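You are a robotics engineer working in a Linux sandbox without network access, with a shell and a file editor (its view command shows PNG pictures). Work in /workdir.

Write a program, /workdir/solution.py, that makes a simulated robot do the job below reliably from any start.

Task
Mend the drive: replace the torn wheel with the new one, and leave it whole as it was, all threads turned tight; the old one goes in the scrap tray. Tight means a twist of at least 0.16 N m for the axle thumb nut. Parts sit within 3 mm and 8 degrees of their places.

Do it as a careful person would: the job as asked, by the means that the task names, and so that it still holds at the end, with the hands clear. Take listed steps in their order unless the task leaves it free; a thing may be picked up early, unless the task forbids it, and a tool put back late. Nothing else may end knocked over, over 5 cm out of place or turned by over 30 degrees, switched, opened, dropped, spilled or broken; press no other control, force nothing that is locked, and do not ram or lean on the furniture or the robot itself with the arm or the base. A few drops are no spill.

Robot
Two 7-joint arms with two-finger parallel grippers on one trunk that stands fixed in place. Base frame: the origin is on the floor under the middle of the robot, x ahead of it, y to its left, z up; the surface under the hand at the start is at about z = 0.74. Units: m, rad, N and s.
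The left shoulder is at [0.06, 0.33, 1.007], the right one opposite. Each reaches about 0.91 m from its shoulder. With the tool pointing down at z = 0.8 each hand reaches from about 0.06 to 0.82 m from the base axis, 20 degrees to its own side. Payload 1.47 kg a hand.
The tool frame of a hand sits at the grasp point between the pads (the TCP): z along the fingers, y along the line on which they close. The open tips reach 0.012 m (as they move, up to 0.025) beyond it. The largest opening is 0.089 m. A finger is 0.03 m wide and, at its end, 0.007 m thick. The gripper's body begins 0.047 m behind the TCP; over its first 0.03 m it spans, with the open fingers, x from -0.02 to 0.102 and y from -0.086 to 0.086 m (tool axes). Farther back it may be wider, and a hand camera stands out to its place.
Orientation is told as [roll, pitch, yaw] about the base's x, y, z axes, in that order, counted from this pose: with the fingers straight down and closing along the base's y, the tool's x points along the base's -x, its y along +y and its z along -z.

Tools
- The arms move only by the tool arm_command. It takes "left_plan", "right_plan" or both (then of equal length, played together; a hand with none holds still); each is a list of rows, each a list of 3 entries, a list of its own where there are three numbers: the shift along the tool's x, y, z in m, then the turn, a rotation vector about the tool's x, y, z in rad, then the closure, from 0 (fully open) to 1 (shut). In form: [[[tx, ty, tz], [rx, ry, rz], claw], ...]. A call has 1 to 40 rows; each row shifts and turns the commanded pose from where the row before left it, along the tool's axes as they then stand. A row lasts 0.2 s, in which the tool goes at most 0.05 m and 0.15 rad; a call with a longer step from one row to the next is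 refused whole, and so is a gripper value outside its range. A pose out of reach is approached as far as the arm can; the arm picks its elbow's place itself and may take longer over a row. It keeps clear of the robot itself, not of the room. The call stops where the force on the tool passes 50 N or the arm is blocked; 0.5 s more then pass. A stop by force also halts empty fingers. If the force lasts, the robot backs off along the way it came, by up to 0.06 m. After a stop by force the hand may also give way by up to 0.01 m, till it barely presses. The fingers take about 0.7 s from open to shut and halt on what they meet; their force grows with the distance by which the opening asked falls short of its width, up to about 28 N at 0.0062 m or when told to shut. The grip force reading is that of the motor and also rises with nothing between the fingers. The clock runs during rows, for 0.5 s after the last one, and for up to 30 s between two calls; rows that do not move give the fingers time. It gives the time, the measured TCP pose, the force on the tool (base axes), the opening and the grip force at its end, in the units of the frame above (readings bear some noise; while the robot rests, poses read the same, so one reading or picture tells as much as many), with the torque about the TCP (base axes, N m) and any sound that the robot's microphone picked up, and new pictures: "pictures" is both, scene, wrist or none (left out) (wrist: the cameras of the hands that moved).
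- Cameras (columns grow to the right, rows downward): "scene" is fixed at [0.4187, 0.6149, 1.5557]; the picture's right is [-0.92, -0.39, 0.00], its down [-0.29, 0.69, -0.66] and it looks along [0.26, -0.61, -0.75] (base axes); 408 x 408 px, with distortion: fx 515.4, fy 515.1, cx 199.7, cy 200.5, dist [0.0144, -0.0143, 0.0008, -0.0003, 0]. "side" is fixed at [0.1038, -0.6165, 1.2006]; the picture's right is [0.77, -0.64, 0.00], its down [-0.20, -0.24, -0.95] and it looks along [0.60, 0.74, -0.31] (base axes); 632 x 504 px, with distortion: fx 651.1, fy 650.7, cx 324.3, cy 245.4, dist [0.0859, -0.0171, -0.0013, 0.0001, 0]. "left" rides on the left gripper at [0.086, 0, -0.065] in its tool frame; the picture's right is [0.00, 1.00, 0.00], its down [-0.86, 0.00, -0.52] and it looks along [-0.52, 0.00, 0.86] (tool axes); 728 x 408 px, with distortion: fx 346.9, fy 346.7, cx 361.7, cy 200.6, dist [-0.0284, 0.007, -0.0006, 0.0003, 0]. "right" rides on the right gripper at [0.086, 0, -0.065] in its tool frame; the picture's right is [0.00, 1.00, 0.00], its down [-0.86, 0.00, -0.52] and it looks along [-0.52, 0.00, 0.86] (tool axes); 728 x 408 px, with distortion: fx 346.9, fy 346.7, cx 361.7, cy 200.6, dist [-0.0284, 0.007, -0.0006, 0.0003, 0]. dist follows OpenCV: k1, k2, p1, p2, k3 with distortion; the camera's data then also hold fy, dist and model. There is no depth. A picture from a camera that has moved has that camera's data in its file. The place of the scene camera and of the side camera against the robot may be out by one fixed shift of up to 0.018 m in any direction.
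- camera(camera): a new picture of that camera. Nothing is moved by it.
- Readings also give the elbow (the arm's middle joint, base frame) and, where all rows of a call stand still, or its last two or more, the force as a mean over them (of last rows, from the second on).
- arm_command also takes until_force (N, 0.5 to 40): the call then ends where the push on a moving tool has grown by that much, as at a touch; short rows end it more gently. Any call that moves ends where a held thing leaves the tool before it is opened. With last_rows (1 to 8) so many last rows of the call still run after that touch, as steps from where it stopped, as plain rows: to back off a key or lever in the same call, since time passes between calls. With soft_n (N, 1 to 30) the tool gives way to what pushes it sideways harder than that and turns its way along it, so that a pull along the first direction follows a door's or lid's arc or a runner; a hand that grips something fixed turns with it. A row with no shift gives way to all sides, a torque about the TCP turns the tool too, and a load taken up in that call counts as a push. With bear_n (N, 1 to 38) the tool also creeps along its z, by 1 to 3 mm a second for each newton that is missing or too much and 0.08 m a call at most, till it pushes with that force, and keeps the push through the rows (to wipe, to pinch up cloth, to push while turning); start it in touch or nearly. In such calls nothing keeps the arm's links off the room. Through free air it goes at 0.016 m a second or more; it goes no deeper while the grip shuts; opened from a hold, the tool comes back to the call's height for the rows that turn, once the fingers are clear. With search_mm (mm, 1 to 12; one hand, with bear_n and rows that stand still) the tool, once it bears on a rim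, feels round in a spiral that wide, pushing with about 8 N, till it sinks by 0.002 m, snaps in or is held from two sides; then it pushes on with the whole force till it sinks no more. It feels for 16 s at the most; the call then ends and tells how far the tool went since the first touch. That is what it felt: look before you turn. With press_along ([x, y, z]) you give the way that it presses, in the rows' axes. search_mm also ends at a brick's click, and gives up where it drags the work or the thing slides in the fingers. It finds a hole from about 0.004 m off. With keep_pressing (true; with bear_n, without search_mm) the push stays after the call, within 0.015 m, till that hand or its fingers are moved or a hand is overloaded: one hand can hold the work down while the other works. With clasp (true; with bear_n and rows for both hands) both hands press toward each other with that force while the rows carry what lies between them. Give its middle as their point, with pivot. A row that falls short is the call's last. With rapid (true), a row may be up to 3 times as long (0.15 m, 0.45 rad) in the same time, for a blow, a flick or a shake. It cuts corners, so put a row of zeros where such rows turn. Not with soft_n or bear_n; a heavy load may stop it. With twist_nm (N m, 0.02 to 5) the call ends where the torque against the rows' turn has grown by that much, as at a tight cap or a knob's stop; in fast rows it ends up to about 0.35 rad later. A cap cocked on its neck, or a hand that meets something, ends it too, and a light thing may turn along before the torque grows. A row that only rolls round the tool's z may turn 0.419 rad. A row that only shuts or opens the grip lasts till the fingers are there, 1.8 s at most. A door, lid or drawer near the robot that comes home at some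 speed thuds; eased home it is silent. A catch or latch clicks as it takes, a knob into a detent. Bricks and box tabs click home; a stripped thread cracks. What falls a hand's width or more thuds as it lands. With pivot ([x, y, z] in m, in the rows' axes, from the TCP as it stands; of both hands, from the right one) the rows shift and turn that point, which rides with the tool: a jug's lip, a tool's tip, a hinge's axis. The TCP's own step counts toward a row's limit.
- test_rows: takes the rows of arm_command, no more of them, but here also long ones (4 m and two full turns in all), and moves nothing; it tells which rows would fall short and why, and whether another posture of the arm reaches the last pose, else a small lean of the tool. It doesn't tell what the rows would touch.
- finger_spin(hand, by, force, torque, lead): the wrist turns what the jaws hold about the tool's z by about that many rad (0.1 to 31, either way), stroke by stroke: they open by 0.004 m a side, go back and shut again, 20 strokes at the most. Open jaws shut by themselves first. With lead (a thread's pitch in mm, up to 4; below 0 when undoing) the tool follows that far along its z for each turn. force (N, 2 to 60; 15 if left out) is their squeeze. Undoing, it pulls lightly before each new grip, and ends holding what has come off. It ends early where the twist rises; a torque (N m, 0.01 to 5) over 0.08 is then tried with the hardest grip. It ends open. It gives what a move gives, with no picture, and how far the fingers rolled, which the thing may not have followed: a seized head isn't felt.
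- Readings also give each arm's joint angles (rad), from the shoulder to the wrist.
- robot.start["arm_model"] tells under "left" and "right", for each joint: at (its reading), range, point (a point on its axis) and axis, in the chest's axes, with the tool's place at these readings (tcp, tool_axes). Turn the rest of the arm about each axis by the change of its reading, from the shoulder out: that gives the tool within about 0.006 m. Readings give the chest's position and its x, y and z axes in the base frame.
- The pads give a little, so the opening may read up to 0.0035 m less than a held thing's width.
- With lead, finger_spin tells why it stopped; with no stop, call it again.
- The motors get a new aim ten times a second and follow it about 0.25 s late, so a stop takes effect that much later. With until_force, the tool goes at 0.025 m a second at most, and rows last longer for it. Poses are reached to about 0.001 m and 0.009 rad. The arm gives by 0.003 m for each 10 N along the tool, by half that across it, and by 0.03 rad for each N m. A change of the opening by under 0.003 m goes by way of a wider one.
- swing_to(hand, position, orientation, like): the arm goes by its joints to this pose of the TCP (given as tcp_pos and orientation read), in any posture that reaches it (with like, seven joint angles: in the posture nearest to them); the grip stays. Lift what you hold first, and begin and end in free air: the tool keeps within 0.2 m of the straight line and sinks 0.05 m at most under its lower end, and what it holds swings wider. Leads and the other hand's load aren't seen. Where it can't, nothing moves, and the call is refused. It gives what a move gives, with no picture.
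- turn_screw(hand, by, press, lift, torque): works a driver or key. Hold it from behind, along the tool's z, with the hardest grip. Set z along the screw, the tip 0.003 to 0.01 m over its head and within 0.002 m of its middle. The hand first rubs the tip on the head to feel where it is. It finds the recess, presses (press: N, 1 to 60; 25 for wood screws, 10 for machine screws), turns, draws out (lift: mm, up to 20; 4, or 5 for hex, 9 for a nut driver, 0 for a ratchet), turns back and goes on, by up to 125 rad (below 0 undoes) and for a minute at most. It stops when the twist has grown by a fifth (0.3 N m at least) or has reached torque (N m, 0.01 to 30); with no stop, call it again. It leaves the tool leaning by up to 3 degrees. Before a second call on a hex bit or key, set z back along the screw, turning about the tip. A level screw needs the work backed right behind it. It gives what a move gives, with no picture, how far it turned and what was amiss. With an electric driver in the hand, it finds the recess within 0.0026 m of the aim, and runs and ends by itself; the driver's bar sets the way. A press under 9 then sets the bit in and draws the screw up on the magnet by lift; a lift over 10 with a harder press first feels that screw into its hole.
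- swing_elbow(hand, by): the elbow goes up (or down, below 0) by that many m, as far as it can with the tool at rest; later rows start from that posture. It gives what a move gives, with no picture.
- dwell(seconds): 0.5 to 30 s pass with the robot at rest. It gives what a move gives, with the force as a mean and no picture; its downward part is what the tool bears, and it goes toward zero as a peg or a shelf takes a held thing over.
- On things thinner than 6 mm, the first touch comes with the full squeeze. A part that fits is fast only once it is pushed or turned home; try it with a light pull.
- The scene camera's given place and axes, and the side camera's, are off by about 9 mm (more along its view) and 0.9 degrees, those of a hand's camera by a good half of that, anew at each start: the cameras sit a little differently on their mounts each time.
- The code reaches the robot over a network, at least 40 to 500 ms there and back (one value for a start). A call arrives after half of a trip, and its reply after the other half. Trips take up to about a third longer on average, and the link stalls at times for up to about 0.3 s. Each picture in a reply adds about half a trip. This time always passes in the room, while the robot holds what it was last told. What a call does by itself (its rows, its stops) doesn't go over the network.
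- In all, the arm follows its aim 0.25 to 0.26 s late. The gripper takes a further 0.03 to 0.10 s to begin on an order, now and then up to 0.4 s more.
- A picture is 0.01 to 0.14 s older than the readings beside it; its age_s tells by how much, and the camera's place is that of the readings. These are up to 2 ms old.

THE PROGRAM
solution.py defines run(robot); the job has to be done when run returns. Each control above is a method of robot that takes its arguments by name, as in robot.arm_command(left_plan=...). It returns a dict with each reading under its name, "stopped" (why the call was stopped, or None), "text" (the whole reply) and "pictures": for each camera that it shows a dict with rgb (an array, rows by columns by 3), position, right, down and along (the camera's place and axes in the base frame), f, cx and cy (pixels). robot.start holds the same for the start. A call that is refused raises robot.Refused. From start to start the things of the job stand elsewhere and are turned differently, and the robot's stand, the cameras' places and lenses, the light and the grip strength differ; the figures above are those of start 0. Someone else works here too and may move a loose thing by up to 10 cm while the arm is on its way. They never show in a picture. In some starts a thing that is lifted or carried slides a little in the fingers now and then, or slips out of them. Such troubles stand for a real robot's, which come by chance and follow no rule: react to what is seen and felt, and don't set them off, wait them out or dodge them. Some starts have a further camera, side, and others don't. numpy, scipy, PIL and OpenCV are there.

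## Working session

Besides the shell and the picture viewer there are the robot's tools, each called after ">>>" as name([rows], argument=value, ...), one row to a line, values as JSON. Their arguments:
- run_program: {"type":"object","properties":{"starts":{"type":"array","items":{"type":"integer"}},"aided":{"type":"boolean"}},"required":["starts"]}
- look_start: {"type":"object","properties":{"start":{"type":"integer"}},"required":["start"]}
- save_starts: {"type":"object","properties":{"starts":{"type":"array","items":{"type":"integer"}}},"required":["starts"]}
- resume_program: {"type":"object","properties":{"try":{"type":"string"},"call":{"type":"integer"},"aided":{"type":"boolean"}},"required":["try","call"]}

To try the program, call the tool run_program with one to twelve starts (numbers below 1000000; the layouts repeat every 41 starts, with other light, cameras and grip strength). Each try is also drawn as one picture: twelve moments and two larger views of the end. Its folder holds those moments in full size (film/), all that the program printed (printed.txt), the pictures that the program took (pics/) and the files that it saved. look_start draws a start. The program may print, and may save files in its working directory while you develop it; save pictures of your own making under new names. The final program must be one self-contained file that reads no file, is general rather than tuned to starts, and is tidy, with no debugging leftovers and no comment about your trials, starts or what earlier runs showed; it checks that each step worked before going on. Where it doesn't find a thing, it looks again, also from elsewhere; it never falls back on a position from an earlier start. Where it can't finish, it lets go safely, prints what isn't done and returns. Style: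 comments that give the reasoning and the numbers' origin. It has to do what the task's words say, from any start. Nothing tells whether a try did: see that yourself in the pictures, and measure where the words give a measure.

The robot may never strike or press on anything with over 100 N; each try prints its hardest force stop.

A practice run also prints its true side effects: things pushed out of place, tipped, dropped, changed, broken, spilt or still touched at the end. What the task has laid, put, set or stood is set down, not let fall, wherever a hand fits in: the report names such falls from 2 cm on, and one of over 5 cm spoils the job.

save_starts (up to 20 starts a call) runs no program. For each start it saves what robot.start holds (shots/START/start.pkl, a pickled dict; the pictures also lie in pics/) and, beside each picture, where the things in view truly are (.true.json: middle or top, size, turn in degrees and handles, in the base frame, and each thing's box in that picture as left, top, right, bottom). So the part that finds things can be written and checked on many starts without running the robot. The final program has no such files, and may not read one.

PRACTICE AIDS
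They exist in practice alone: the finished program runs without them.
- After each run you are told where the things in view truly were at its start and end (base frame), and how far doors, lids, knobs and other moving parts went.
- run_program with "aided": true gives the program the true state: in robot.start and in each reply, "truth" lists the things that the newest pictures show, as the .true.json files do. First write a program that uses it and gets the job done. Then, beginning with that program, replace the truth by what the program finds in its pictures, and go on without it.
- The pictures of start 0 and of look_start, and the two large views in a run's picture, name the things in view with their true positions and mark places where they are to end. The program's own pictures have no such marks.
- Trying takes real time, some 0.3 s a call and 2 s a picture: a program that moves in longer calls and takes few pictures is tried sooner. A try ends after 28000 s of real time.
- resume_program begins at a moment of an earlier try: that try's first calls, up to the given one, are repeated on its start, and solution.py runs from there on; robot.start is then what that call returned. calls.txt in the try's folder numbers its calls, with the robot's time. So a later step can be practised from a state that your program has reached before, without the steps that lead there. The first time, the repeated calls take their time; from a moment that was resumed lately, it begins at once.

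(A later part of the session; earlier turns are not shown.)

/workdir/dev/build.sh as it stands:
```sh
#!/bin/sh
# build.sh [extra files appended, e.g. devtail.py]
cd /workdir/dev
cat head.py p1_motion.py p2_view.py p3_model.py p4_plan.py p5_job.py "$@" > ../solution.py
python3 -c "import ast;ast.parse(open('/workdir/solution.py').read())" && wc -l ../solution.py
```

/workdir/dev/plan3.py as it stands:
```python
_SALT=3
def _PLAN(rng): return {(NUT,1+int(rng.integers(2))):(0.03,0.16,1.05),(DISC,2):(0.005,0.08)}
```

>>> run_program(starts=[4,13,18,28,82,96,99,107,109,111,132,134], aided=true)

```text
start 4: the program ran to its end; ended at 649 s after 168 calls; force stops 0; side effects: none; picture: runs/022_start4/film.png
truly, at the start (base frame, m): new wheel middle [0.734, -0.423, 0.757], turned 1.0 degrees; clamp disc middle [0.615, -0.13, 0.832], turned -90.0 degrees; axle thumb nut middle [0.615, -0.13, 0.846], turned -90.0 degrees; torn wheel middle [0.615, -0.13, 0.809], turned -90.0 degrees; scrap top [0.558, 0.061, 0.744], turned -102.0 degrees; scrap tray middle [0.558, 0.061, 0.752], turned -102.0 degrees
truly, at the end (base frame, m): new wheel middle [0.615, -0.13, 0.809], turned 30.0 degrees; clamp disc middle [0.615, -0.129, 0.832], turned 3.0 degrees; axle thumb nut middle [0.615, -0.13, 0.846], turned -67.0 degrees; torn wheel middle [0.559, 0.062, 0.761], turned -73.0 degrees; scrap top [0.558, 0.061, 0.744], turned -102.0 degrees; colour tile middle [0.555, 0.82, 0.749], turned -82.0 degrees; white spares box lid flap middle [0.575, 0.921, 0.741], turned to 0.0 degrees (shut 90.0, open 0.0)
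truly, parts that move: white spares box lid flap turns from 90 (shut) to 0 (open) degrees: 0 at the start, 0 to 0 on the way, 0 at the end
The drive is mended and its nut is tight, and the torn wheel is in the scrap tray.

start 13: the program ran to its end; ended at 674 s after 162 calls; force stops 0; side effects: none; picture: runs/022_start13/film.png
truly, at the start (base frame, m): new wheel middle [0.447, -0.156, 0.757], turned 94.0 degrees; clamp disc middle [0.565, 0.02, 0.832], turned -90.0 degrees; axle thumb nut middle [0.565, 0.02, 0.846], turned -90.0 degrees; torn wheel middle [0.565, 0.02, 0.809], turned -90.0 degrees; scrap top [0.55, 0.272, 0.744], turned -67.0 degrees; scrap tray middle [0.55, 0.272, 0.752], turned -67.0 degrees
truly, at the end (base frame, m): new wheel middle [0.565, 0.02, 0.809], turned 90.0 degrees; clamp disc middle [0.565, 0.02, 0.832], turned -27.0 degrees; axle thumb nut middle [0.565, 0.02, 0.846], turned 129.0 degrees; torn wheel middle [0.551, 0.271, 0.761], turned -57.0 degrees; scrap top [0.55, 0.272, 0.744], turned -67.0 degrees; scrap tray middle [0.55, 0.272, 0.752], turned -67.0 degrees
The drive is mended and its nut is tight, and the torn wheel is in the scrap tray.

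start 18: the program ran to its end; ended at 693 s after 161 calls; force stops 0; side effects: none; picture: runs/022_start18/film.png
truly, at the start (base frame, m): new wheel middle [0.486, -0.027, 0.757], turned -55.0 degrees; clamp disc middle [0.615, 0.02, 0.832], turned -90.0 degrees; axle thumb nut middle [0.615, 0.02, 0.846], turned -90.0 degrees; torn wheel middle [0.615, 0.02, 0.809], turned -90.0 degrees; scrap top [0.531, 0.275, 0.744], turned -91.0 degrees; scrap tray middle [0.531, 0.275, 0.752], turned -91.0 degrees
truly, at the end (base frame, m): new wheel middle [0.615, 0.02, 0.809], turned -30.0 degrees; clamp disc middle [0.615, 0.02, 0.832], turned -84.0 degrees; axle thumb nut middle [0.615, 0.02, 0.846], turned 26.0 degrees; torn wheel middle [0.531, 0.275, 0.761], turned -61.0 degrees; scrap top [0.531, 0.275, 0.744], turned -91.0 degrees; scrap tray middle [0.531, 0.275, 0.752], turned -91.0 degrees
The drive is mended and its nut is tight, and the torn wheel is in the scrap tray.

start 28: the program ran to its end; ended at 699 s after 194 calls; force stops 0; side effects: none; picture: runs/022_start28/film.png
truly, at the start (base frame, m): new wheel middle [0.415, -0.037, 0.757], turned 144.0 degrees; clamp disc middle [0.565, -0.03, 0.832], turned -90.0 degrees; axle thumb nut middle [0.565, -0.03, 0.846], turned -90.0 degrees; torn wheel middle [0.565, -0.03, 0.809], turned -90.0 degrees; scrap top [0.536, 0.217, 0.744], turned -99.0 degrees; scrap tray middle [0.536, 0.217, 0.752], turned -99.0 degrees
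truly, at the end (base frame, m): new wheel middle [0.565, -0.03, 0.809], turned 150.0 degrees; clamp disc middle [0.565, -0.03, 0.832], turned -82.0 degrees; axle thumb nut middle [0.565, -0.03, 0.846], turned -20.0 degrees; torn wheel middle [0.536, 0.217, 0.761], turned -69.0 degrees; scrap top [0.536, 0.217, 0.744], turned -99.0 degrees; colour tile middle [0.505, 0.92, 0.749], turned -82.0 degrees; scrap tray middle [0.536, 0.217, 0.752], turned -99.0 degrees
Trying again: the disc slipped out of the fingers.
The drive is mended and its nut is tight, and the torn wheel is in the scrap tray.

start 82: the program ran to its end; ended at 676 s after 176 calls; force stops 0; side effects: none; picture: runs/022_start82/film.png
truly, at the start (base frame, m): new wheel middle [0.754, -0.174, 0.757], turned -62.0 degrees; clamp disc middle [0.565, 0.02, 0.832], turned -90.0 degrees; axle thumb nut middle [0.565, 0.02, 0.846], turned -90.0 degrees; torn wheel middle [0.565, 0.02, 0.809], turned -90.0 degrees; scrap top [0.612, 0.193, 0.744], turned -88.0 degrees
truly, at the end (base frame, m): new wheel middle [0.565, 0.02, 0.809], turned -30.0 degrees; clamp disc middle [0.565, 0.02, 0.832], turned -91.0 degrees; axle thumb nut middle [0.565, 0.02, 0.846], turned 159.0 degrees; torn wheel middle [0.613, 0.193, 0.761], turned -58.0 degrees; scrap top [0.612, 0.193, 0.744], turned -88.0 degrees
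The drive is mended and its nut is tight, and the torn wheel is in the scrap tray.

start 96: the program ran to its end; ended at 737 s after 184 calls; force stops 0; side effects: none; picture: runs/022_start96/film.png
truly, at the start (base frame, m): new wheel middle [0.693, -0.084, 0.757], turned -87.0 degrees; clamp disc middle [0.665, 0.07, 0.832], turned -90.0 degrees; axle thumb nut middle [0.665, 0.07, 0.846], turned -90.0 degrees; torn wheel middle [0.665, 0.07, 0.809], turned -90.0 degrees; scrap top [0.601, 0.245, 0.744], turned -55.0 degrees; scrap tray middle [0.601, 0.245, 0.752], turned -55.0 degrees
truly, at the end (base frame, m): new wheel middle [0.665, 0.07, 0.809], turned -30.0 degrees; clamp disc middle [0.665, 0.07, 0.832], turned -96.0 degrees; axle thumb nut middle [0.665, 0.07, 0.846], turned 55.0 degrees; torn wheel middle [0.601, 0.245, 0.761], turned -125.0 degrees; scrap top [0.601, 0.245, 0.744], turned -55.0 degrees; scrap tray middle [0.601, 0.245, 0.752], turned -55.0 degrees
Trying again: the new wheel has moved.
The drive is mended and its nut is tight, and the torn wheel is in the scrap tray.

start 99: the program ran to its end; ended at 726 s after 174 calls; force stops 0; side effects: none; picture: runs/022_start99/film.png
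truly, at the start (base frame, m): new wheel middle [0.575, -0.168, 0.757], turned -64.0 degrees; clamp disc middle [0.565, 0.02, 0.832], turned -90.0 degrees; axle thumb nut middle [0.565, 0.02, 0.846], turned -90.0 degrees; torn wheel middle [0.565, 0.02, 0.809], turned -90.0 degrees; scrap top [0.545, 0.223, 0.744], turned -107.0 degrees; scrap tray middle [0.545, 0.223, 0.752], turned -107.0 degrees
truly, at the end (base frame, m): new wheel middle [0.565, 0.02, 0.809], turned -30.0 degrees; clamp disc middle [0.565, 0.02, 0.832], turned -97.0 degrees; axle thumb nut middle [0.565, 0.02, 0.846], turned 126.0 degrees; torn wheel middle [0.545, 0.223, 0.761], turned -57.0 degrees; scrap top [0.545, 0.223, 0.744], turned -107.0 degrees; scrap tray middle [0.545, 0.223, 0.752], turned -107.0 degrees
The drive is mended and its nut is tight, and the torn wheel is in the scrap tray.

start 107: the program ran to its end; ended at 652 s after 174 calls; force stops 0; side effects: none; picture: runs/022_start107/film.png
truly, at the start (base frame, m): new wheel middle [0.493, -0.216, 0.757], turned 65.0 degrees; clamp disc middle [0.565, -0.03, 0.832], turned -90.0 degrees; axle thumb nut middle [0.565, -0.03, 0.846], turned -90.0 degrees; torn wheel middle [0.565, -0.03, 0.809], turned -90.0 degrees; scrap top [0.508, 0.159, 0.744], turned -129.0 degrees; scrap tray middle [0.508, 0.159, 0.752], turned -129.0 degrees
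truly, at the end (base frame, m): new wheel middle [0.565, -0.03, 0.809], turned 90.0 degrees; clamp disc middle [0.565, -0.03, 0.832], turned -16.0 degrees; axle thumb nut middle [0.565, -0.03, 0.846], turned -117.0 degrees; torn wheel middle [0.506, 0.16, 0.761], turned -59.0 degrees; scrap top [0.508, 0.159, 0.744], turned -129.0 degrees
The drive is mended and its nut is tight, and the torn wheel is in the scrap tray.

start 109: the program ran to its end; ended at 704 s after 205 calls; force stops 0; side effects: none; picture: runs/022_start109/film.png
truly, at the start (base frame, m): new wheel middle [0.821, -0.3, 0.757], turned -2.0 degrees; clamp disc middle [0.665, -0.08, 0.832], turned -90.0 degrees; axle thumb nut middle [0.665, -0.08, 0.846], turned -90.0 degrees; torn wheel middle [0.665, -0.08, 0.809], turned -90.0 degrees; scrap top [0.695, 0.129, 0.744], turned -71.0 degrees
truly, at the end (base frame, m): new wheel middle [0.665, -0.08, 0.809], turned -90.0 degrees; clamp disc middle [0.665, -0.08, 0.832], turned -60.0 degrees; axle thumb nut middle [0.665, -0.08, 0.846], turned -84.0 degrees; torn wheel middle [0.696, 0.129, 0.761], turned 0.0 degrees; scrap top [0.695, 0.129, 0.744], turned -71.0 degrees; colour tile middle [0.605, 0.87, 0.749], turned -82.0 degrees
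The drive is mended and its nut is tight, and the torn wheel is in the scrap tray.

start 111: the program ran to its end; ended at 668 s after 181 calls; force stops 0; side effects: none; picture: runs/022_start111/film.png
truly, at the start (base frame, m): new wheel middle [0.411, -0.164, 0.757], turned 157.0 degrees; clamp disc middle [0.565, -0.03, 0.832], turned -90.0 degrees; axle thumb nut middle [0.565, -0.03, 0.846], turned -90.0 degrees; torn wheel middle [0.565, -0.03, 0.809], turned -90.0 degrees; scrap top [0.615, 0.23, 0.744], turned -67.0 degrees; scrap tray middle [0.615, 0.23, 0.752], turned -67.0 degrees
truly, at the end (base frame, m): new wheel middle [0.565, -0.03, 0.809], turned -150.0 degrees; clamp disc middle [0.565, -0.03, 0.832], turned -43.0 degrees; axle thumb nut middle [0.565, -0.03, 0.846], turned -94.0 degrees; torn wheel middle [0.617, 0.228, 0.761], turned -57.0 degrees; scrap top [0.615, 0.23, 0.744], turned -67.0 degrees; colour tile middle [0.505, 0.92, 0.749], turned -82.0 degrees; scrap tray middle [0.615, 0.23, 0.752], turned -67.0 degrees
The drive is mended and its nut is tight, and the torn wheel is in the scrap tray.

start 132: the program ran to its end; ended at 677 s after 194 calls; force stops 0; side effects: none; picture: runs/022_start132/film.png
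truly, at the start (base frame, m): new wheel middle [0.737, 0.014, 0.757], turned 175.0 degrees; clamp disc middle [0.615, 0.02, 0.832], turned -90.0 degrees; axle thumb nut middle [0.615, 0.02, 0.846], turned -90.0 degrees; torn wheel middle [0.615, 0.02, 0.809], turned -90.0 degrees; scrap top [0.671, 0.281, 0.744], turned -57.0 degrees; scrap tray middle [0.671, 0.281, 0.752], turned -57.0 degrees
truly, at the end (base frame, m): new wheel middle [0.615, 0.02, 0.809], turned 150.0 degrees; clamp disc middle [0.615, 0.02, 0.832], turned -78.0 degrees; axle thumb nut middle [0.615, 0.02, 0.846], turned 21.0 degrees; torn wheel middle [0.67, 0.281, 0.761], turned -46.0 degrees; scrap top [0.671, 0.281, 0.744], turned -57.0 degrees; scrap tray middle [0.671, 0.281, 0.752], turned -57.0 degrees
The drive is mended and its nut is tight, and the torn wheel is in the scrap tray.

start 134: the program ran to its end; ended at 788 s after 227 calls; force stops 0; side effects: none; picture: runs/022_start134/film.png
truly, at the start (base frame, m): new wheel middle [0.748, -0.392, 0.757], turned -85.0 degrees; clamp disc middle [0.715, -0.13, 0.832], turned -90.0 degrees; axle thumb nut middle [0.715, -0.13, 0.846], turned -90.0 degrees; torn wheel middle [0.715, -0.13, 0.809], turned -90.0 degrees; scrap top [0.707, 0.13, 0.744], turned -61.0 degrees
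truly, at the end (base frame, m): new wheel middle [0.715, -0.13, 0.809], turned -90.0 degrees; clamp disc middle [0.715, -0.129, 0.832], turned -25.0 degrees; axle thumb nut middle [0.715, -0.13, 0.846], turned -51.0 degrees; torn wheel middle [0.707, 0.129, 0.761], turned -71.0 degrees; scrap top [0.707, 0.13, 0.744], turned -61.0 degrees; colour tile middle [0.655, 0.82, 0.749], turned -82.0 degrees; white spares box lid flap middle [0.675, 0.921, 0.741], turned to 0.0 degrees (shut 90.0, open 0.0)
truly, parts that move: white spares box lid flap turns from 90 (shut) to 0 (open) degrees: 0 at the start, 0 to 0 on the way, 0 at the end
Trying again: the torn wheel slipped out of the fingers.
Trying again: the disc slipped out of the fingers.
The drive is mended and its nut is tight, and the torn wheel is in the scrap tray.
```

```bash
cd /workdir/dev; python3 summ.py 022 | cut -c1-200; ls ../runs | tail -14
```

```text
== 022_start107
132 429.6 deliver/slip_on/sink  R5 bear_n=8 search_mm=4 [0.5653, -0.0278, 0.8485] [-0.014, 0.011, 1.009] F [2.8, -11.4, 8.5] w 0.045 | 
133 430.4 slip_on/sink/feel  R1 until_force=10 [0.5652, -0.028, 0.8486] [-0.007, 0.0, 1.051] F [2.7, -11.3, 9.1] w 0.0445  | 
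134 431.2 sink/measure_hold/look  R1 pictures=wrist [0.5652, -0.028, 0.8486] [-0.008, 0.0, 1.051] F [1.9, -10.7, 9.9] w 0.0445  | 
   174 PRINT The drive is mended and its nut is tight, and the torn wheel is in the scrap tray.
== 022_start109
   25 recognise scrap tray True 0.93 [0.6993 0.1295 0.74 ] err [4.3 0.5 0.5] yaw -0.1 tilt 0 truth [0.695, 0.129, 0.752] tilt 0
   118 GRIP new wheel lean 10 rel 10 a 1 d 3.8
   122 LAND new wheel tip 0 lean 11
   205 PRINT The drive is mended and its nut is tight, and the torn wheel is in the scrap tray.
== 022_start111
138 445.2 deliver/slip_on/sink  R5 bear_n=8 search_mm=4 [0.5654, -0.0301, 0.8514] [0.002, -0.003, 1.225] F [-0.6, 1.1, 0.5] w 0.0455 | stopped in row 5 (right hand): it sank and bears again,
   181 PRINT The drive is mended and its nut is tight, and the torn wheel is in the scrap tray.
== 022_start13
   162 PRINT The drive is mended and its nut is tight, and the torn wheel is in the scrap tray.
== 022_start132
   25 recognise scrap tray True 0.80 [0.6751 0.2841 0.74 ] err [4.1 3.1 0.5] yaw 0.7 tilt 0 truth [0.671, 0.281, 0.752] tilt 0
   52 hold nut 0.39 [ 0. 0.1 -26.9] rel 0.4 err [ 0.2 -0.3 -0.6] tilt 0 truth [0.586, 0.148, 0.901] tilt 0
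   104 GRIP new wheel lean 10 rel 10 a 1 d 3.6
   109 LAND new wheel tip 0 lean 9
132 435.1 deliver/slip_on/sink  L5 bear_n=8 search_mm=4 [0.6137, 0.0196, 0.8384] [0.007, -0.011, -0.005] F [3.0, 2.0, 9.2] w 0.0303 | 
133 436.1 slip_on/sink/feel  L1 until_force=10 [0.6142, 0.0195, 0.8383] [0.005, 0.007, 0.0] F [0.7, 3.3, 9.6] w 0.0303  | 
134 436.8 sink/measure_hold/look  L1 pictures=wrist [0.6142, 0.0195, 0.8383] [0.005, 0.005, 0.002] F [1.4, 2.9, 9.7] w 0.0303  | 
   194 PRINT The drive is mended and its nut is tight, and the torn wheel is in the scrap tray.
== 022_start134
   23 recognise new wheel True 0.97 [ 0.7449 -0.3901 0.74 ] err [-3.1 1.9 0. ] yaw -0.2 tilt 0 truth [0.748, -0.392, 0.757] tilt 0
   23 recognise scrap tray True 0.78 [0.7112 0.1321 0.74 ] err [4.2 2.1 0.5] tilt 0 truth [0.707, 0.13, 0.752] tilt 0
78 335.5 take/lift/feel  R16 until_force=10 [0.7152, -0.1298, 0.8901] [-0.007, 0.0, -1.045] F [0.5, -0.2, -0.6] w 0.0  | stopped in row 14 (right hand): the held thing left the tool; the com
   79 PRINT Trying again: the torn wheel slipped out of the fingers.
   88 inspect torn wheel True 0.92 [ 0.7148 -0.1296 0.792 ] err [-0.2 0.4 0. ] yaw -0.2 tilt 0 truth [0.715, -0.13, 0.809] tilt 0
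158 509.4 lift/rise/move  R10 [0.606, -0.0286, 0.9197] [0.0, 0.002, -0.185] F [-0.1, -0.4, 0.3] w 0.0 | stopped in row 10 (right hand): the held thing left the tool; the commanded pose is no
   159 PRINT Trying again: the disc slipped out of the fingers.
   167 inspect disc True 0.89 [ 0.6077 -0.0131 0.74 ] err [-0.3 -0.1 0. ] tilt 0 truth [0.608, -0.013, 0.746] tilt 0
185 569.4 deliver/slip_on/sink  R5 bear_n=8 search_mm=4 [0.7154, -0.1292, 0.8521] [-0.009, -0.002, -0.337] F [-0.9, -0.2, 0.3] w 0.0457 | stopped in row 5 (right hand): it sank and bears aga
   227 PRINT The drive is mended and its nut is tight, and the torn wheel is in the scrap tray.
== 022_start18
   161 PRINT The drive is mended and its nut is tight, and the torn wheel is in the scrap tray.
== 022_start28
113 406.1 deliver/slip_on/sink  R5 bear_n=8 search_mm=4 [0.5647, -0.0306, 0.8403] [0.007, -0.014, 0.005] F [-1.1, 0.3, 0.2] w 0.0301 | stopped in row 5 (right hand): it sank and bears again,
127 427.9 lift/rise/move  R10 [0.5507, -0.2431, 0.9152] [0.005, -0.007, -0.721] F [1.2, -0.1, 1.2] w 0.0003  | stopped in row 10 (right hand): the held thing left the tool; the commanded pos
   128 PRINT Trying again: the disc slipped out of the fingers.
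   136 inspect disc True 0.92 [ 0.553 -0.2344 0.74 ] err [ 0. -0.4 0. ] tilt 0 truth [0.553, -0.234, 0.746] tilt 0
   194 PRINT The drive is mended and its nut is tight, and the torn wheel is in the scrap tray.
== 022_start4
   168 PRINT The drive is mended and its nut is tight, and the torn wheel is in the scrap tray.
== 022_start82
107 402.1 deliver/slip_on/sink  R5 bear_n=8 search_mm=4 [0.5652, 0.0207, 0.8382] [-0.016, 0.024, 0.007] F [-6.9, -5.7, 7.2] w 0.0301 | 
108 402.9 slip_on/sink/feel  R1 until_force=10 [0.5649, 0.0204, 0.838] [-0.005, 0.014, 0.003] F [-6.9, -4.6, 9.0] w 0.0301  | 
109 403.8 sink/measure_hold/look  R1 pictures=wrist [0.5649, 0.0204, 0.838] [-0.005, 0.014, 0.002] F [-7.2, -4.5, 8.3] w 0.0301  | 
152 486.2 deliver/slip_on/sink  L5 bear_n=8 search_mm=4 [0.5645, 0.0183, 0.8714] [0.009, 0.016, 1.231] F [-0.2, 0.1, 1.5] w 0.032 | stopped in row 5 (left hand): it sank and bears again, or 
   176 PRINT The drive is mended and its nut is tight, and the torn wheel is in the scrap tray.
== 022_start96
   95 PRINT Trying again: the new wheel has moved.
119 455.7 deliver/slip_on/sink  L5 bear_n=8 search_mm=4 [0.6637, 0.0697, 0.8407] [-0.021, 0.005, 1.042] F [2.1, 1.2, -1.5] w 0.0302 | stopped in row 5 (left hand): it sank and bears again, o
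142 507.0 deliver/slip_on/sink  L5 bear_n=8 search_mm=4 [0.6659, 0.0702, 0.8532] [-0.003, 0.003, 0.178] F [0.1, 0.4, 0.0] w 0.0448 | stopped in row 5 (left hand): it sank and bears again, or
   184 PRINT The drive is mended and its nut is tight, and the torn wheel is in the scrap tray.
== 022_start99
111 445.9 deliver/slip_on/sink  L5 bear_n=8 search_mm=4 [0.5635, 0.0197, 0.839] [-0.002, 0.018, 0.534] F [-0.3, -3.0, 5.1] w 0.0344 | 
   174 PRINT The drive is mended and its nut is tight, and the torn wheel is in the scrap tray.
020_start93
021_start93
022_start107
022_start109
022_start111
022_start13
022_start132
022_start134
022_start18
022_start28
022_start4
022_start82
022_start96
022_start99
```

View /workdir/runs/022_start134/film.png

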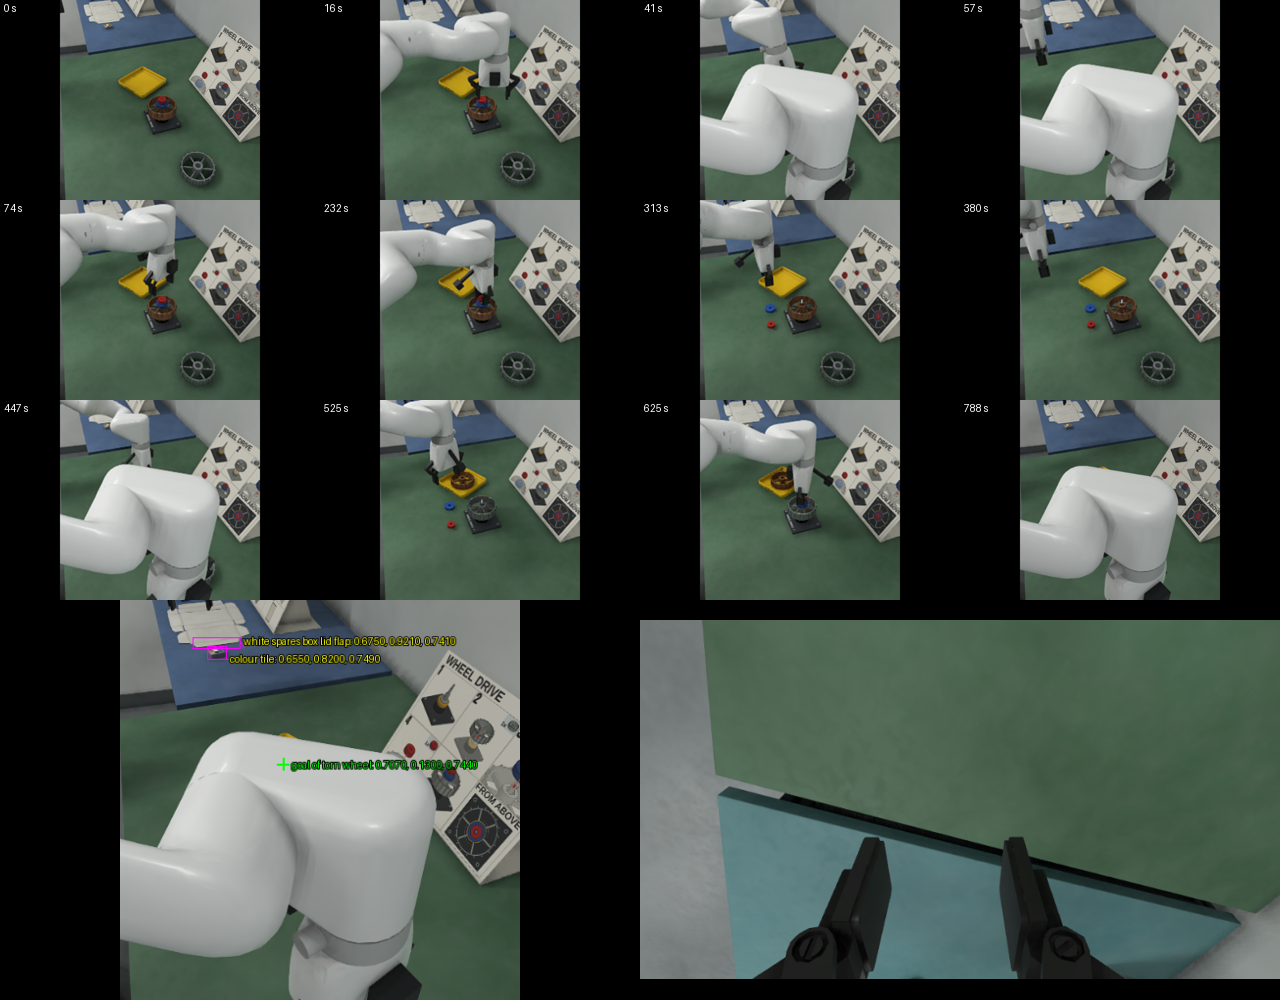

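```bash
cd /workdir/runs; for r in 022_start134 022_start4 022_start82 022_start99; do echo == $r; grep finger_spin $r/calls_log.txt | tail -4 | cut -c1-420; done; grep -h "recognise nut" 022_start*/calls_log.txt | awk '{print}' | tail -3; cd ../dev; ./build.sh devtail.py inject.py plan3.py
```

```text
== 022_start134
38 264.2 take/unscrew/spin finger_spin by=-31.0 force=15 torque=0.5 lead=-1.25 [0.7139, -0.1298, 0.879] [-0.003, 0.0, 0.15] F [-0.2, -0.5, -0.3] Tz -0.03 w 0.0321 j237 0.929 0.513 -2.817 {'fingers rolled': -6.283, 'strokes': 3} | it has come off its thread and is still held
210 624.6 deliver/slip_on/spin finger_spin by=6.283185307179586 force=15 torque=0.26 lead=1.25 [0.7146, -0.1297, 0.8715] [-0.003, -0.014, 2.632] F [-0.8, -0.5, 0.5] Tz 0.02 w 0.0475 j237 0.895 -0.15 0.747 {'fingers rolled': 6.283, 'strokes': 3} | 
219 698.3 tighten/spin finger_spin by=31.0 force=15 torque=0.26 lead=1.25 [0.7157, -0.1296, 0.8685] [0.005, -0.003, 0.502] F [-0.8, 0.3, -0.4] Tz 0.04 w 0.0471 j237 0.922 -0.403 2.789 {'fingers rolled': 16.232, 'strokes': 6} | 
221 768.6 tighten/spin finger_spin by=31.0 force=15 torque=0.26 lead=1.25 [0.715, -0.1299, 0.8656] [0.002, -0.009, 1.969] F [0.4, -0.1, 0.4] Tz 0.03 w 0.0471 j237 0.894 -0.147 1.41 {'fingers rolled': 14.853, 'strokes': 7} | the twist at the wrist rose to the torque asked for
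== 022_start4
39 263.9 take/unscrew/spin finger_spin by=-31.0 force=15 torque=0.5 lead=-1.25 [0.6148, -0.1299, 0.8786] [0.007, -0.009, 0.492] F [-0.9, -0.2, -0.5] Tz -0.03 w 0.0317 j237 0.585 0.693 -3.035 {'fingers rolled': -9.425, 'strokes': 4} | it has come off its thread and is still held
150 480.2 deliver/slip_on/spin finger_spin by=6.283185307179586 force=15 torque=0.26 lead=1.25 [0.6147, -0.1301, 0.8723] [-0.019, -0.011, 2.971] F [-0.2, -0.6, 0.2] Tz 0.0 w 0.0478 j237 0.49 -0.038 0.482 {'fingers rolled': 6.283, 'strokes': 3} | 
160 558.0 tighten/spin finger_spin by=31.0 force=15 torque=0.26 lead=1.25 [0.6153, -0.1298, 0.868] [0.004, -0.009, 0.337] F [-0.1, 0.1, 0.3] Tz -0.01 w 0.0484 j237 0.527 -0.408 2.995 {'fingers rolled': 16.755, 'strokes': 6} | 
162 628.7 tighten/spin finger_spin by=31.0 force=15 torque=0.26 lead=1.25 [0.615, -0.13, 0.8654] [-0.01, -0.003, 2.219] F [0.2, -0.7, 0.0] Tz 0.0 w 0.0484 j237 0.494 -0.077 1.234 {'fingers rolled': 14.416, 'strokes': 7} | the twist at the wrist rose to the torque asked for
== 022_start82
39 256.7 take/unscrew/spin finger_spin by=-31.0 force=15 torque=0.5 lead=-1.25 [0.5649, 0.0201, 0.8798] [-0.005, 0.004, -0.537] F [0.1, -0.1, -0.3] Tz 0.01 w 0.0321 j237 0.515 -0.328 3.033 {'fingers rolled': -6.283, 'strokes': 3} | it has come off its thread and is still held
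155 515.9 deliver/slip_on/spin finger_spin by=6.283185307179586 force=15 torque=0.26 lead=1.25 [0.5653, 0.0208, 0.8697] [-0.004, 0.03, 1.227] F [0.0, 0.9, 0.1] Tz 0.03 w 0.0475 j237 0.532 0.417 -1.237 {'fingers rolled': 6.283, 'strokes': 4} | 
166 592.0 tighten/spin finger_spin by=31.0 force=15 torque=0.26 lead=1.25 [0.5653, 0.0209, 0.867] [-0.002, -0.016, -0.55] F [0.4, 0.2, -0.4] Tz 0.0 w 0.0473 j237 0.62 0.728 -2.855 {'fingers rolled': 16.406, 'strokes': 6} | 
170 663.9 tighten/spin finger_spin by=31.0 force=15 torque=0.26 lead=1.25 [0.5653, 0.0204, 0.8661] [0.007, 0.002, 0.92] F [0.5, 0.4, 0.0] Tz 0.03 w 0.0479 j237 0.562 0.471 -1.494 {'fingers rolled': 14.853, 'strokes': 7} | the twist at the wrist rose to the torque asked for
== 022_start99
40 273.8 take/unscrew/spin finger_spin by=-31.0 force=15 torque=0.5 lead=-1.25 [0.5644, 0.0203, 0.8771] [0.002, -0.003, -0.536] F [-0.1, 0.0, -0.5] Tz 0.0 w 0.0309 j237 0.511 -0.33 3.04 {'fingers rolled': -6.283, 'strokes': 3} | it has come off its thread and is still held
156 562.6 deliver/slip_on/spin finger_spin by=6.283185307179586 force=15 torque=0.26 lead=1.25 [0.5645, 0.0195, 0.8708] [-0.009, 0.007, 0.873] F [-0.5, -0.4, 0.2] Tz 0.01 w 0.046 j237 0.529 0.398 -1.578 {'fingers rolled': 6.283, 'strokes': 4} | 
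166 641.0 tighten/spin finger_spin by=31.0 force=15 torque=0.26 lead=1.25 [0.565, 0.0198, 0.8673] [0.012, -0.007, -0.712] F [-0.5, 0.2, -0.2] Tz 0.0 w 0.0468 j237 0.63 0.738 -3.002 {'fingers rolled': 16.755, 'strokes': 6} | 
168 711.9 tighten/spin finger_spin by=31.0 force=15 torque=0.26 lead=1.25 [0.5648, 0.021, 0.864] [-0.016, -0.007, 1.389] F [-0.4, 0.6, 0.7] Tz -0.03 w 0.0468 j237 0.531 0.38 -1.047 {'fingers rolled': 14.399, 'strokes': 7} | the twist at the wrist rose to the torque asked for
      # recognise nut True [0.95] [0.565  0.0201 0.844 ] err [ 0.   0.1 -1. ] yaw 0.0 tilt 0 truth [0.565, 0.02, 0.853] tilt 0
      # recognise nut True [0.97] [0.565  0.0201 0.8408] err [ 0.   0.1 -0.2] yaw 0.0 tilt 0 truth [0.565, 0.02, 0.849] tilt 0
      # recognise nut True [0.95] [0.565  0.0201 0.838 ] err [0.  0.1 0. ] yaw 0.0 tilt 0 truth [0.565, 0.02, 0.846] tilt 0
1854 ../solution.py
```

>>> run_program(starts=[64,66,93,83,84,85,87,88], aided=true)

```text
start 64: the program ran to its end; ended at 1110 s after 384 calls; force stops 0; side effects: none; picture: runs/023_start64/film.png
truly, at the start (base frame, m): new wheel middle [0.718, -0.236, 0.757], turned 13.0 degrees; clamp disc middle [0.615, -0.13, 0.832], turned -90.0 degrees; axle thumb nut middle [0.615, -0.13, 0.846], turned -90.0 degrees; torn wheel middle [0.615, -0.13, 0.809], turned -90.0 degrees; scrap top [0.677, 0.08, 0.744], turned -84.0 degrees
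truly, at the end (base frame, m): new wheel middle [0.494, 0.009, 0.757], turned 80.0 degrees; clamp disc middle [0.607, -0.266, 0.746], turned -11.0 degrees; axle thumb nut middle [0.348, -0.7, 0.756], turned 64.0 degrees; torn wheel middle [0.678, 0.079, 0.761], turned -13.0 degrees; scrap top [0.677, 0.08, 0.744], turned -84.0 degrees; colour tile middle [0.555, 0.82, 0.749], turned -82.0 degrees; white spares box lid flap middle [0.575, 0.921, 0.741], turned to 0.0 degrees (shut 90.0, open 0.0)
truly, parts that move: white spares box lid flap turns from 90 (shut) to 0 (open) degrees: 0 at the start, 0 to 0 on the way, 0 at the end
Trying again: INJECTED drop of the disc at r 0.077.
Trying again: INJECTED drop of the nut at r 0.110.
Stopped: the nut is nowhere to be seen.
Not done: put the new wheel on; put the disc on; put the nut on; turn the nut tight.

start 66: the program ran to its end; ended at 2999 s after 797 calls; force stops 0; side effects: none; picture: runs/023_start66/film.png
truly, at the start (base frame, m): new wheel middle [0.493, -0.216, 0.757], turned 65.0 degrees; clamp disc middle [0.565, -0.03, 0.832], turned -90.0 degrees; axle thumb nut middle [0.565, -0.03, 0.846], turned -90.0 degrees; torn wheel middle [0.565, -0.03, 0.809], turned -90.0 degrees; scrap top [0.508, 0.159, 0.744], turned -129.0 degrees; scrap tray middle [0.508, 0.159, 0.752], turned -129.0 degrees
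truly, at the end (base frame, m): new wheel middle [0.565, -0.03, 0.809], turned 90.0 degrees; clamp disc middle [0.565, -0.03, 0.832], turned -76.0 degrees; axle thumb nut middle [0.565, -0.03, 0.846], turned -31.0 degrees; torn wheel middle [0.509, 0.162, 0.761], turned -78.0 degrees; scrap top [0.508, 0.161, 0.744], turned -129.0 degrees; colour tile middle [0.505, 0.92, 0.749], turned -82.0 degrees
Trying again: INJECTED drop of the nut at r 0.032.
Trying again: the nut is not where it was.
Trying again: the nut is not where it was.
Trying again: the nut is not where it was.
Trying again: the nut is not where it was.
Trying again: the nut is not where it was.
Trying again: the nut is not where it was.
Trying again: the nut is not where it was.
Trying again: the nut is not where it was.
Trying again: the nut is not where it was.
Trying again: the nut is not where it was.
Trying again: the nut is not where it was.
Trying again: INJECTED drop of the disc at r 0.027.
The drive is mended and its nut is tight, and the torn wheel is in the scrap tray.

start 93: the program ran to its end; ended at 961 s after 291 calls; force stops 0; side effects: none; picture: runs/023_start93/film.png
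truly, at the start (base frame, m): new wheel middle [0.748, -0.392, 0.757], turned -85.0 degrees; clamp disc middle [0.715, -0.13, 0.832], turned -90.0 degrees; axle thumb nut middle [0.715, -0.13, 0.846], turned -90.0 degrees; torn wheel middle [0.715, -0.13, 0.809], turned -90.0 degrees; scrap top [0.707, 0.13, 0.744], turned -61.0 degrees
truly, at the end (base frame, m): new wheel middle [0.715, -0.13, 0.809], turned -90.0 degrees; clamp disc middle [0.715, -0.129, 0.832], turned 127.0 degrees; axle thumb nut middle [0.715, -0.13, 0.846], turned 23.0 degrees; torn wheel middle [0.706, 0.128, 0.761], turned -11.0 degrees; scrap top [0.707, 0.13, 0.744], turned -61.0 degrees; colour tile middle [0.655, 0.82, 0.749], turned -82.0 degrees; white spares box lid flap middle [0.675, 0.921, 0.741], turned to 0.0 degrees (shut 90.0, open 0.0)
truly, parts that move: white spares box lid flap turns from 90 (shut) to 0 (open) degrees: 0 at the start, 0 to 0 on the way, 0 at the end
Trying again: INJECTED drop of the nut at r 0.147.
Trying again: INJECTED drop of the disc at r 0.009.
The drive is mended and its nut is tight, and the torn wheel is in the scrap tray.

start 83: the program ran to its end; ended at 987 s after 282 calls; force stops 0; side effects: none; picture: runs/023_start83/film.png
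truly, at the start (base frame, m): new wheel middle [0.667, -0.329, 0.757], turned -134.0 degrees; clamp disc middle [0.565, -0.13, 0.832], turned -90.0 degrees; axle thumb nut middle [0.565, -0.13, 0.846], turned -90.0 degrees; torn wheel middle [0.565, -0.13, 0.809], turned -90.0 degrees; scrap top [0.606, 0.138, 0.744], turned -105.0 degrees; scrap tray middle [0.606, 0.138, 0.752], turned -105.0 degrees
truly, at the end (base frame, m): new wheel middle [0.565, -0.13, 0.809], turned -150.0 degrees; clamp disc middle [0.565, -0.129, 0.832], turned 57.0 degrees; axle thumb nut middle [0.565, -0.13, 0.846], turned -106.0 degrees; torn wheel middle [0.607, 0.139, 0.761], turned -75.0 degrees; scrap top [0.606, 0.138, 0.744], turned -105.0 degrees
truly, parts that move: white spares box lid flap turns from 90 (shut) to 0 (open) degrees: 0 at the start, 0 to 0 on the way, 0 at the end
Trying again: INJECTED drop of the disc at r 0.016.
Trying again: INJECTED drop of the nut at r 0.155.
The drive is mended and its nut is tight, and the torn wheel is in the scrap tray.

start 84: the program ran to its end; ended at 968 s after 292 calls; force stops 0; side effects: none; picture: runs/023_start84/film.png
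truly, at the start (base frame, m): new wheel middle [0.555, -0.167, 0.757], turned -107.0 degrees; clamp disc middle [0.615, 0.07, 0.832], turned -90.0 degrees; axle thumb nut middle [0.615, 0.07, 0.846], turned -90.0 degrees; torn wheel middle [0.615, 0.07, 0.809], turned -90.0 degrees; scrap top [0.555, 0.257, 0.744], turned -75.0 degrees; scrap tray middle [0.555, 0.257, 0.752], turned -75.0 degrees
truly, at the end (base frame, m): new wheel middle [0.615, 0.07, 0.809], turned -90.0 degrees; clamp disc middle [0.615, 0.07, 0.832], turned -148.0 degrees; axle thumb nut middle [0.615, 0.07, 0.846], turned 132.0 degrees; torn wheel middle [0.556, 0.257, 0.761], turned -125.0 degrees; scrap top [0.555, 0.257, 0.744], turned -75.0 degrees; scrap tray middle [0.555, 0.257, 0.752], turned -75.0 degrees; sample tube middle [0.675, -0.948, 0.769], turned -90.0 degrees
Trying again: the disc is not where it was.
Trying again: INJECTED drop of the disc at r 0.018.
Trying again: INJECTED drop of the nut at r 0.135.
The drive is mended and its nut is tight, and the torn wheel is in the scrap tray.

start 85: the program ran to its end; ended at 823 s after 234 calls; force stops 0; side effects: none; picture: runs/023_start85/film.png
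truly, at the start (base frame, m): new wheel middle [0.582, -0.161, 0.757], turned -70.0 degrees; clamp disc middle [0.615, 0.02, 0.832], turned -90.0 degrees; axle thumb nut middle [0.615, 0.02, 0.846], turned -90.0 degrees; torn wheel middle [0.615, 0.02, 0.809], turned -90.0 degrees; scrap top [0.551, 0.277, 0.744], turned -85.0 degrees; scrap tray middle [0.551, 0.277, 0.752], turned -85.0 degrees
truly, at the end (base frame, m): new wheel middle [0.615, 0.02, 0.809], turned -30.0 degrees; clamp disc middle [0.615, 0.02, 0.832], turned 138.0 degrees; axle thumb nut middle [0.615, 0.02, 0.846], turned 91.0 degrees; torn wheel middle [0.551, 0.279, 0.761], turned -74.0 degrees; scrap top [0.551, 0.279, 0.744], turned -85.0 degrees; scrap tray middle [0.551, 0.279, 0.752], turned -85.0 degrees
Trying again: INJECTED drop of the nut at r 0.109.
Trying again: INJECTED drop of the disc at r 0.052.
The drive is mended and its nut is tight, and the torn wheel is in the scrap tray.

start 87: the program ran to its end; ended at 1068 s after 345 calls; force stops 0; side effects: none; picture: runs/023_start87/film.png
truly, at the start (base frame, m): new wheel middle [0.442, -0.249, 0.757], turned -142.0 degrees; clamp disc middle [0.565, -0.08, 0.832], turned -90.0 degrees; axle thumb nut middle [0.565, -0.08, 0.846], turned -90.0 degrees; torn wheel middle [0.565, -0.08, 0.809], turned -90.0 degrees; scrap top [0.669, 0.14, 0.744], turned -103.0 degrees
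truly, at the end (base frame, m): new wheel middle [0.565, -0.08, 0.809], turned -90.0 degrees; clamp disc middle [0.565, -0.08, 0.832], turned -142.0 degrees; axle thumb nut middle [0.565, -0.08, 0.846], turned -38.0 degrees; torn wheel middle [0.669, 0.139, 0.761], turned -73.0 degrees; scrap top [0.669, 0.14, 0.744], turned -103.0 degrees; colour tile middle [0.505, 0.87, 0.749], turned -82.0 degrees
Trying again: INJECTED drop of the disc at r 0.076.
Trying again: INJECTED drop of the nut at r 0.129.
Trying again: the nut is not where it was.
The drive is mended and its nut is tight, and the torn wheel is in the scrap tray.

start 88: the program ran to its end; ended at 1512 s after 460 calls; force stops 0; side effects: none; picture: runs/023_start88/film.png
truly, at the start (base frame, m): new wheel middle [0.505, -0.394, 0.757], turned 2.0 degrees; clamp disc middle [0.565, -0.13, 0.832], turned -90.0 degrees; axle thumb nut middle [0.565, -0.13, 0.846], turned -90.0 degrees; torn wheel middle [0.565, -0.13, 0.809], turned -90.0 degrees; scrap top [0.518, 0.101, 0.744], turned -106.0 degrees; scrap tray middle [0.518, 0.101, 0.752], turned -106.0 degrees
truly, at the end (base frame, m): new wheel middle [0.565, -0.13, 0.809], turned 30.0 degrees; clamp disc middle [0.565, -0.13, 0.832], turned 114.0 degrees; axle thumb nut middle [0.565, -0.13, 0.846], turned -137.0 degrees; torn wheel middle [0.517, 0.1, 0.761], turned -55.0 degrees; scrap top [0.518, 0.101, 0.744], turned -106.0 degrees; colour tile middle [0.505, 0.82, 0.749], turned -82.0 degrees; white spares box lid flap middle [0.525, 0.921, 0.741], turned to 0.0 degrees (shut 90.0, open 0.0)
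truly, parts that move: white spares box lid flap turns from 90 (shut) to 0 (open) degrees: 0 at the start, 0 to 0 on the way, 0 at the end
Trying again: INJECTED drop of the disc at r 0.011.
Trying again: the nut is not where it was.
Trying again: INJECTED drop of the nut at r 0.063.
Trying again: the disc slipped out of the fingers.
Trying again: the nut is not where it was.
The drive is mended and its nut is tight, and the torn wheel is in the scrap tray.
```

```bash
cd /workdir/dev; python3 summ.py 023_start66 | cut -c1-190 | head -70
```

```text
== 023_start66
   46 PRINT Trying again: INJECTED drop of the nut at r 0.032.
   57 inspect nut False 0.09 {'centre': [0.494, 0.253, 0.762], 'tilt': 127}
   68 inspect nut False 0.51 {'centre': [0.494, 0.253, 0.762], 'tilt': 127}
   99 inspect nut False 0.18 {'centre': [0.494, 0.253, 0.762], 'tilt': 127}
   108 inspect nut True 0.73 [0.4984 0.2471 0.7662] err [-0.4 -1.8 -0.7] tilt 128 truth [0.494, 0.253, 0.762] tilt 127
   113 recognise nut False 0.47 {'centre': [0.494, 0.253, 0.762], 'tilt': 127}
   113 PRINT Trying again: the nut is not where it was.
   122 inspect nut False 0.51 {'centre': [0.494, 0.253, 0.762], 'tilt': 127}
   155 inspect nut False 0.14 {'centre': [0.494, 0.253, 0.762], 'tilt': 127}
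   164 inspect nut True 0.72 [0.4984 0.2471 0.7662] err [-0.3 -1.8 -0.7] tilt 129 truth [0.494, 0.253, 0.762] tilt 127
   169 recognise nut False 0.41 {'centre': [0.494, 0.253, 0.762], 'tilt': 127}
   169 PRINT Trying again: the nut is not where it was.
   178 inspect nut True 0.55 [0.4991 0.2476 0.7661] err [-0.1 -1.5 -0.6] tilt 126 truth [0.494, 0.253, 0.762] tilt 127
   183 recognise nut False 0.52 {'centre': [0.494, 0.253, 0.762], 'tilt': 127}
   183 PRINT Trying again: the nut is not where it was.
   192 inspect nut True 0.56 [0.4991 0.2476 0.7661] err [ 0.1 -1.4 -0.6] tilt 126 truth [0.494, 0.253, 0.762] tilt 127
   197 recognise nut False 0.55 {'centre': [0.494, 0.253, 0.762], 'tilt': 127}
   197 PRINT Trying again: the nut is not where it was.
   206 inspect nut False 0.53 {'centre': [0.494, 0.253, 0.762], 'tilt': 127}
   239 inspect nut False 0.14 {'centre': [0.494, 0.253, 0.762], 'tilt': 127}
   248 inspect nut True 0.71 [0.4984 0.2471 0.7662] err [-0.4 -1.7 -0.7] tilt 128 truth [0.494, 0.253, 0.762] tilt 127
   253 recognise nut False 0.49 {'centre': [0.494, 0.253, 0.762], 'tilt': 127}
   253 PRINT Trying again: the nut is not where it was.
   262 inspect nut False 0.52 {'centre': [0.494, 0.253, 0.762], 'tilt': 127}
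   295 inspect nut False 0.17 {'centre': [0.494, 0.253, 0.762], 'tilt': 127}
   304 inspect nut True 0.67 [0.4983 0.2471 0.7662] err [-0.4 -1.8 -0.8] tilt 129 truth [0.494, 0.253, 0.762] tilt 127
   309 recognise nut False 0.41 {'centre': [0.494, 0.253, 0.762], 'tilt': 127}
   309 PRINT Trying again: the nut is not where it was.
   318 inspect nut False 0.54 {'centre': [0.494, 0.253, 0.762], 'tilt': 127}
   351 inspect nut False 0.15 {'centre': [0.494, 0.253, 0.762], 'tilt': 127}
   360 inspect nut True 0.70 [0.4985 0.247 0.7662] err [-0.2 -2. -0.7] tilt 129 truth [0.494, 0.253, 0.762] tilt 127
   365 recognise nut False 0.40 {'centre': [0.494, 0.253, 0.762], 'tilt': 127}
   365 PRINT Trying again: the nut is not where it was.
   374 inspect nut False 0.51 {'centre': [0.494, 0.253, 0.762], 'tilt': 127}
   407 inspect nut False 0.16 {'centre': [0.494, 0.253, 0.762], 'tilt': 127}
   416 inspect nut True 0.70 [0.4858 0.2578 0.7542] err [-3.1 0.7 -3.3] tilt 55 truth [0.494, 0.253, 0.762] tilt 127
   421 recognise nut False 0.45 {'centre': [0.494, 0.253, 0.762], 'tilt': 127}
   421 PRINT Trying again: the nut is not where it was.
   430 inspect nut False 0.51 {'centre': [0.494, 0.253, 0.762], 'tilt': 127}
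   463 inspect nut False 0.18 {'centre': [0.494, 0.253, 0.762], 'tilt': 127}
   472 inspect nut True 0.74 [0.4984 0.2471 0.7662] err [-0.3 -1.8 -0.7] tilt 128 truth [0.494, 0.253, 0.762] tilt 127
   477 recognise nut False 0.38 {'centre': [0.494, 0.253, 0.762], 'tilt': 127}
   477 PRINT Trying again: the nut is not where it was.
   486 inspect nut False 0.55 {'centre': [0.494, 0.253, 0.762], 'tilt': 127}
   519 inspect nut False 0.17 {'centre': [0.494, 0.253, 0.762], 'tilt': 127}
   528 inspect nut True 0.70 [0.4983 0.2472 0.7662] err [-0.4 -1.7 -0.8] tilt 129 truth [0.494, 0.253, 0.762] tilt 127
   533 recognise nut False 0.41 {'centre': [0.494, 0.253, 0.762], 'tilt': 127}
   533 PRINT Trying again: the nut is not where it was.
   542 inspect nut False 0.53 {'centre': [0.494, 0.253, 0.762], 'tilt': 127}
   575 inspect nut False 0.20 {'centre': [0.494, 0.253, 0.762], 'tilt': 127}
   584 inspect nut True 0.72 [0.4984 0.2472 0.7662] err [-0.4 -1.7 -0.7] tilt 128 truth [0.494, 0.253, 0.762] tilt 127
   589 recognise nut False 0.45 {'centre': [0.494, 0.253, 0.762], 'tilt': 127}
   589 PRINT Trying again: the nut is not where it was.
   598 inspect nut True 0.57 [0.499 0.2475 0.7661] err [ 0. -1.4 -0.6] tilt 126 truth [0.494, 0.253, 0.762] tilt 127
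   603 recognise nut True 0.56 [0.4978 0.2489 0.7653] err [-1.7 0.5 -0.4] tilt 117 truth [0.494, 0.253, 0.762] tilt 127
   608 GRIP nut lean 28 rel 110 a -9 d -0.5
   612 hold nut 0.35 [ 1.3 1. -22.7] rel 110.0 err [-1.7 1.7 0.2] tilt 119 truth [0.494, 0.252, 0.897] tilt 128
   614 hold nut 0.39 [ 1.3 1. -22.7] rel 110.0 err [-1.6 1.4 0.9] tilt 90 truth [0.439, 0.009, 0.895] tilt 98
   614 LAND nut tip 90 lean 20
   627 inspect nut True 0.77 [0.4495 0.0003 0.7556] err [ 0.6 -1. -0.3] tilt 89 truth [0.441, 0.002, 0.756] tilt 90
   638 GRIP nut lean 29 rel 60 a 0 d 9.3
   643 hold nut 0.67 [ 12.1 -0.2 -22.9] rel 59.1 err [ 0.2 -0.5 -2.9] tilt 20 truth [0.608, -0.168, 0.906] tilt 22
   643 LAND nut tip 20 lean 39
   655 inspect nut True 0.88 [ 0.6111 -0.1682 0.74 ] err [ 0.1 -0.2 0. ] tilt 0 truth [0.611, -0.168, 0.748] tilt 0
   725 PRINT Trying again: INJECTED drop of the disc at r 0.027.
   733 inspect disc True 0.92 [ 0.5153 -0.192 0.74 ] err [-0.7 0. 0. ] tilt 0 truth [0.516, -0.192, 0.746] tilt 0
752 2743.6 deliver/slip_on/sink  R5 bear_n=8 search_mm=4 [0.5649, -0.0293, 0.8522] [-0.003, -0.005, 1.038] F [0.2, -0.9, 7.9] w 0.0441 | 
754 2746.0 sink/measure_hold/look  R1 pictures=wrist [0.5649, -0.0293, 0.8522] [-0.003, -0.005, 1.038] F [0.0, -0.9, 9.2] w 0.0441  | 
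   797 PRINT The drive is mended and its nut is tight, and the torn wheel is in the scrap tray.
```

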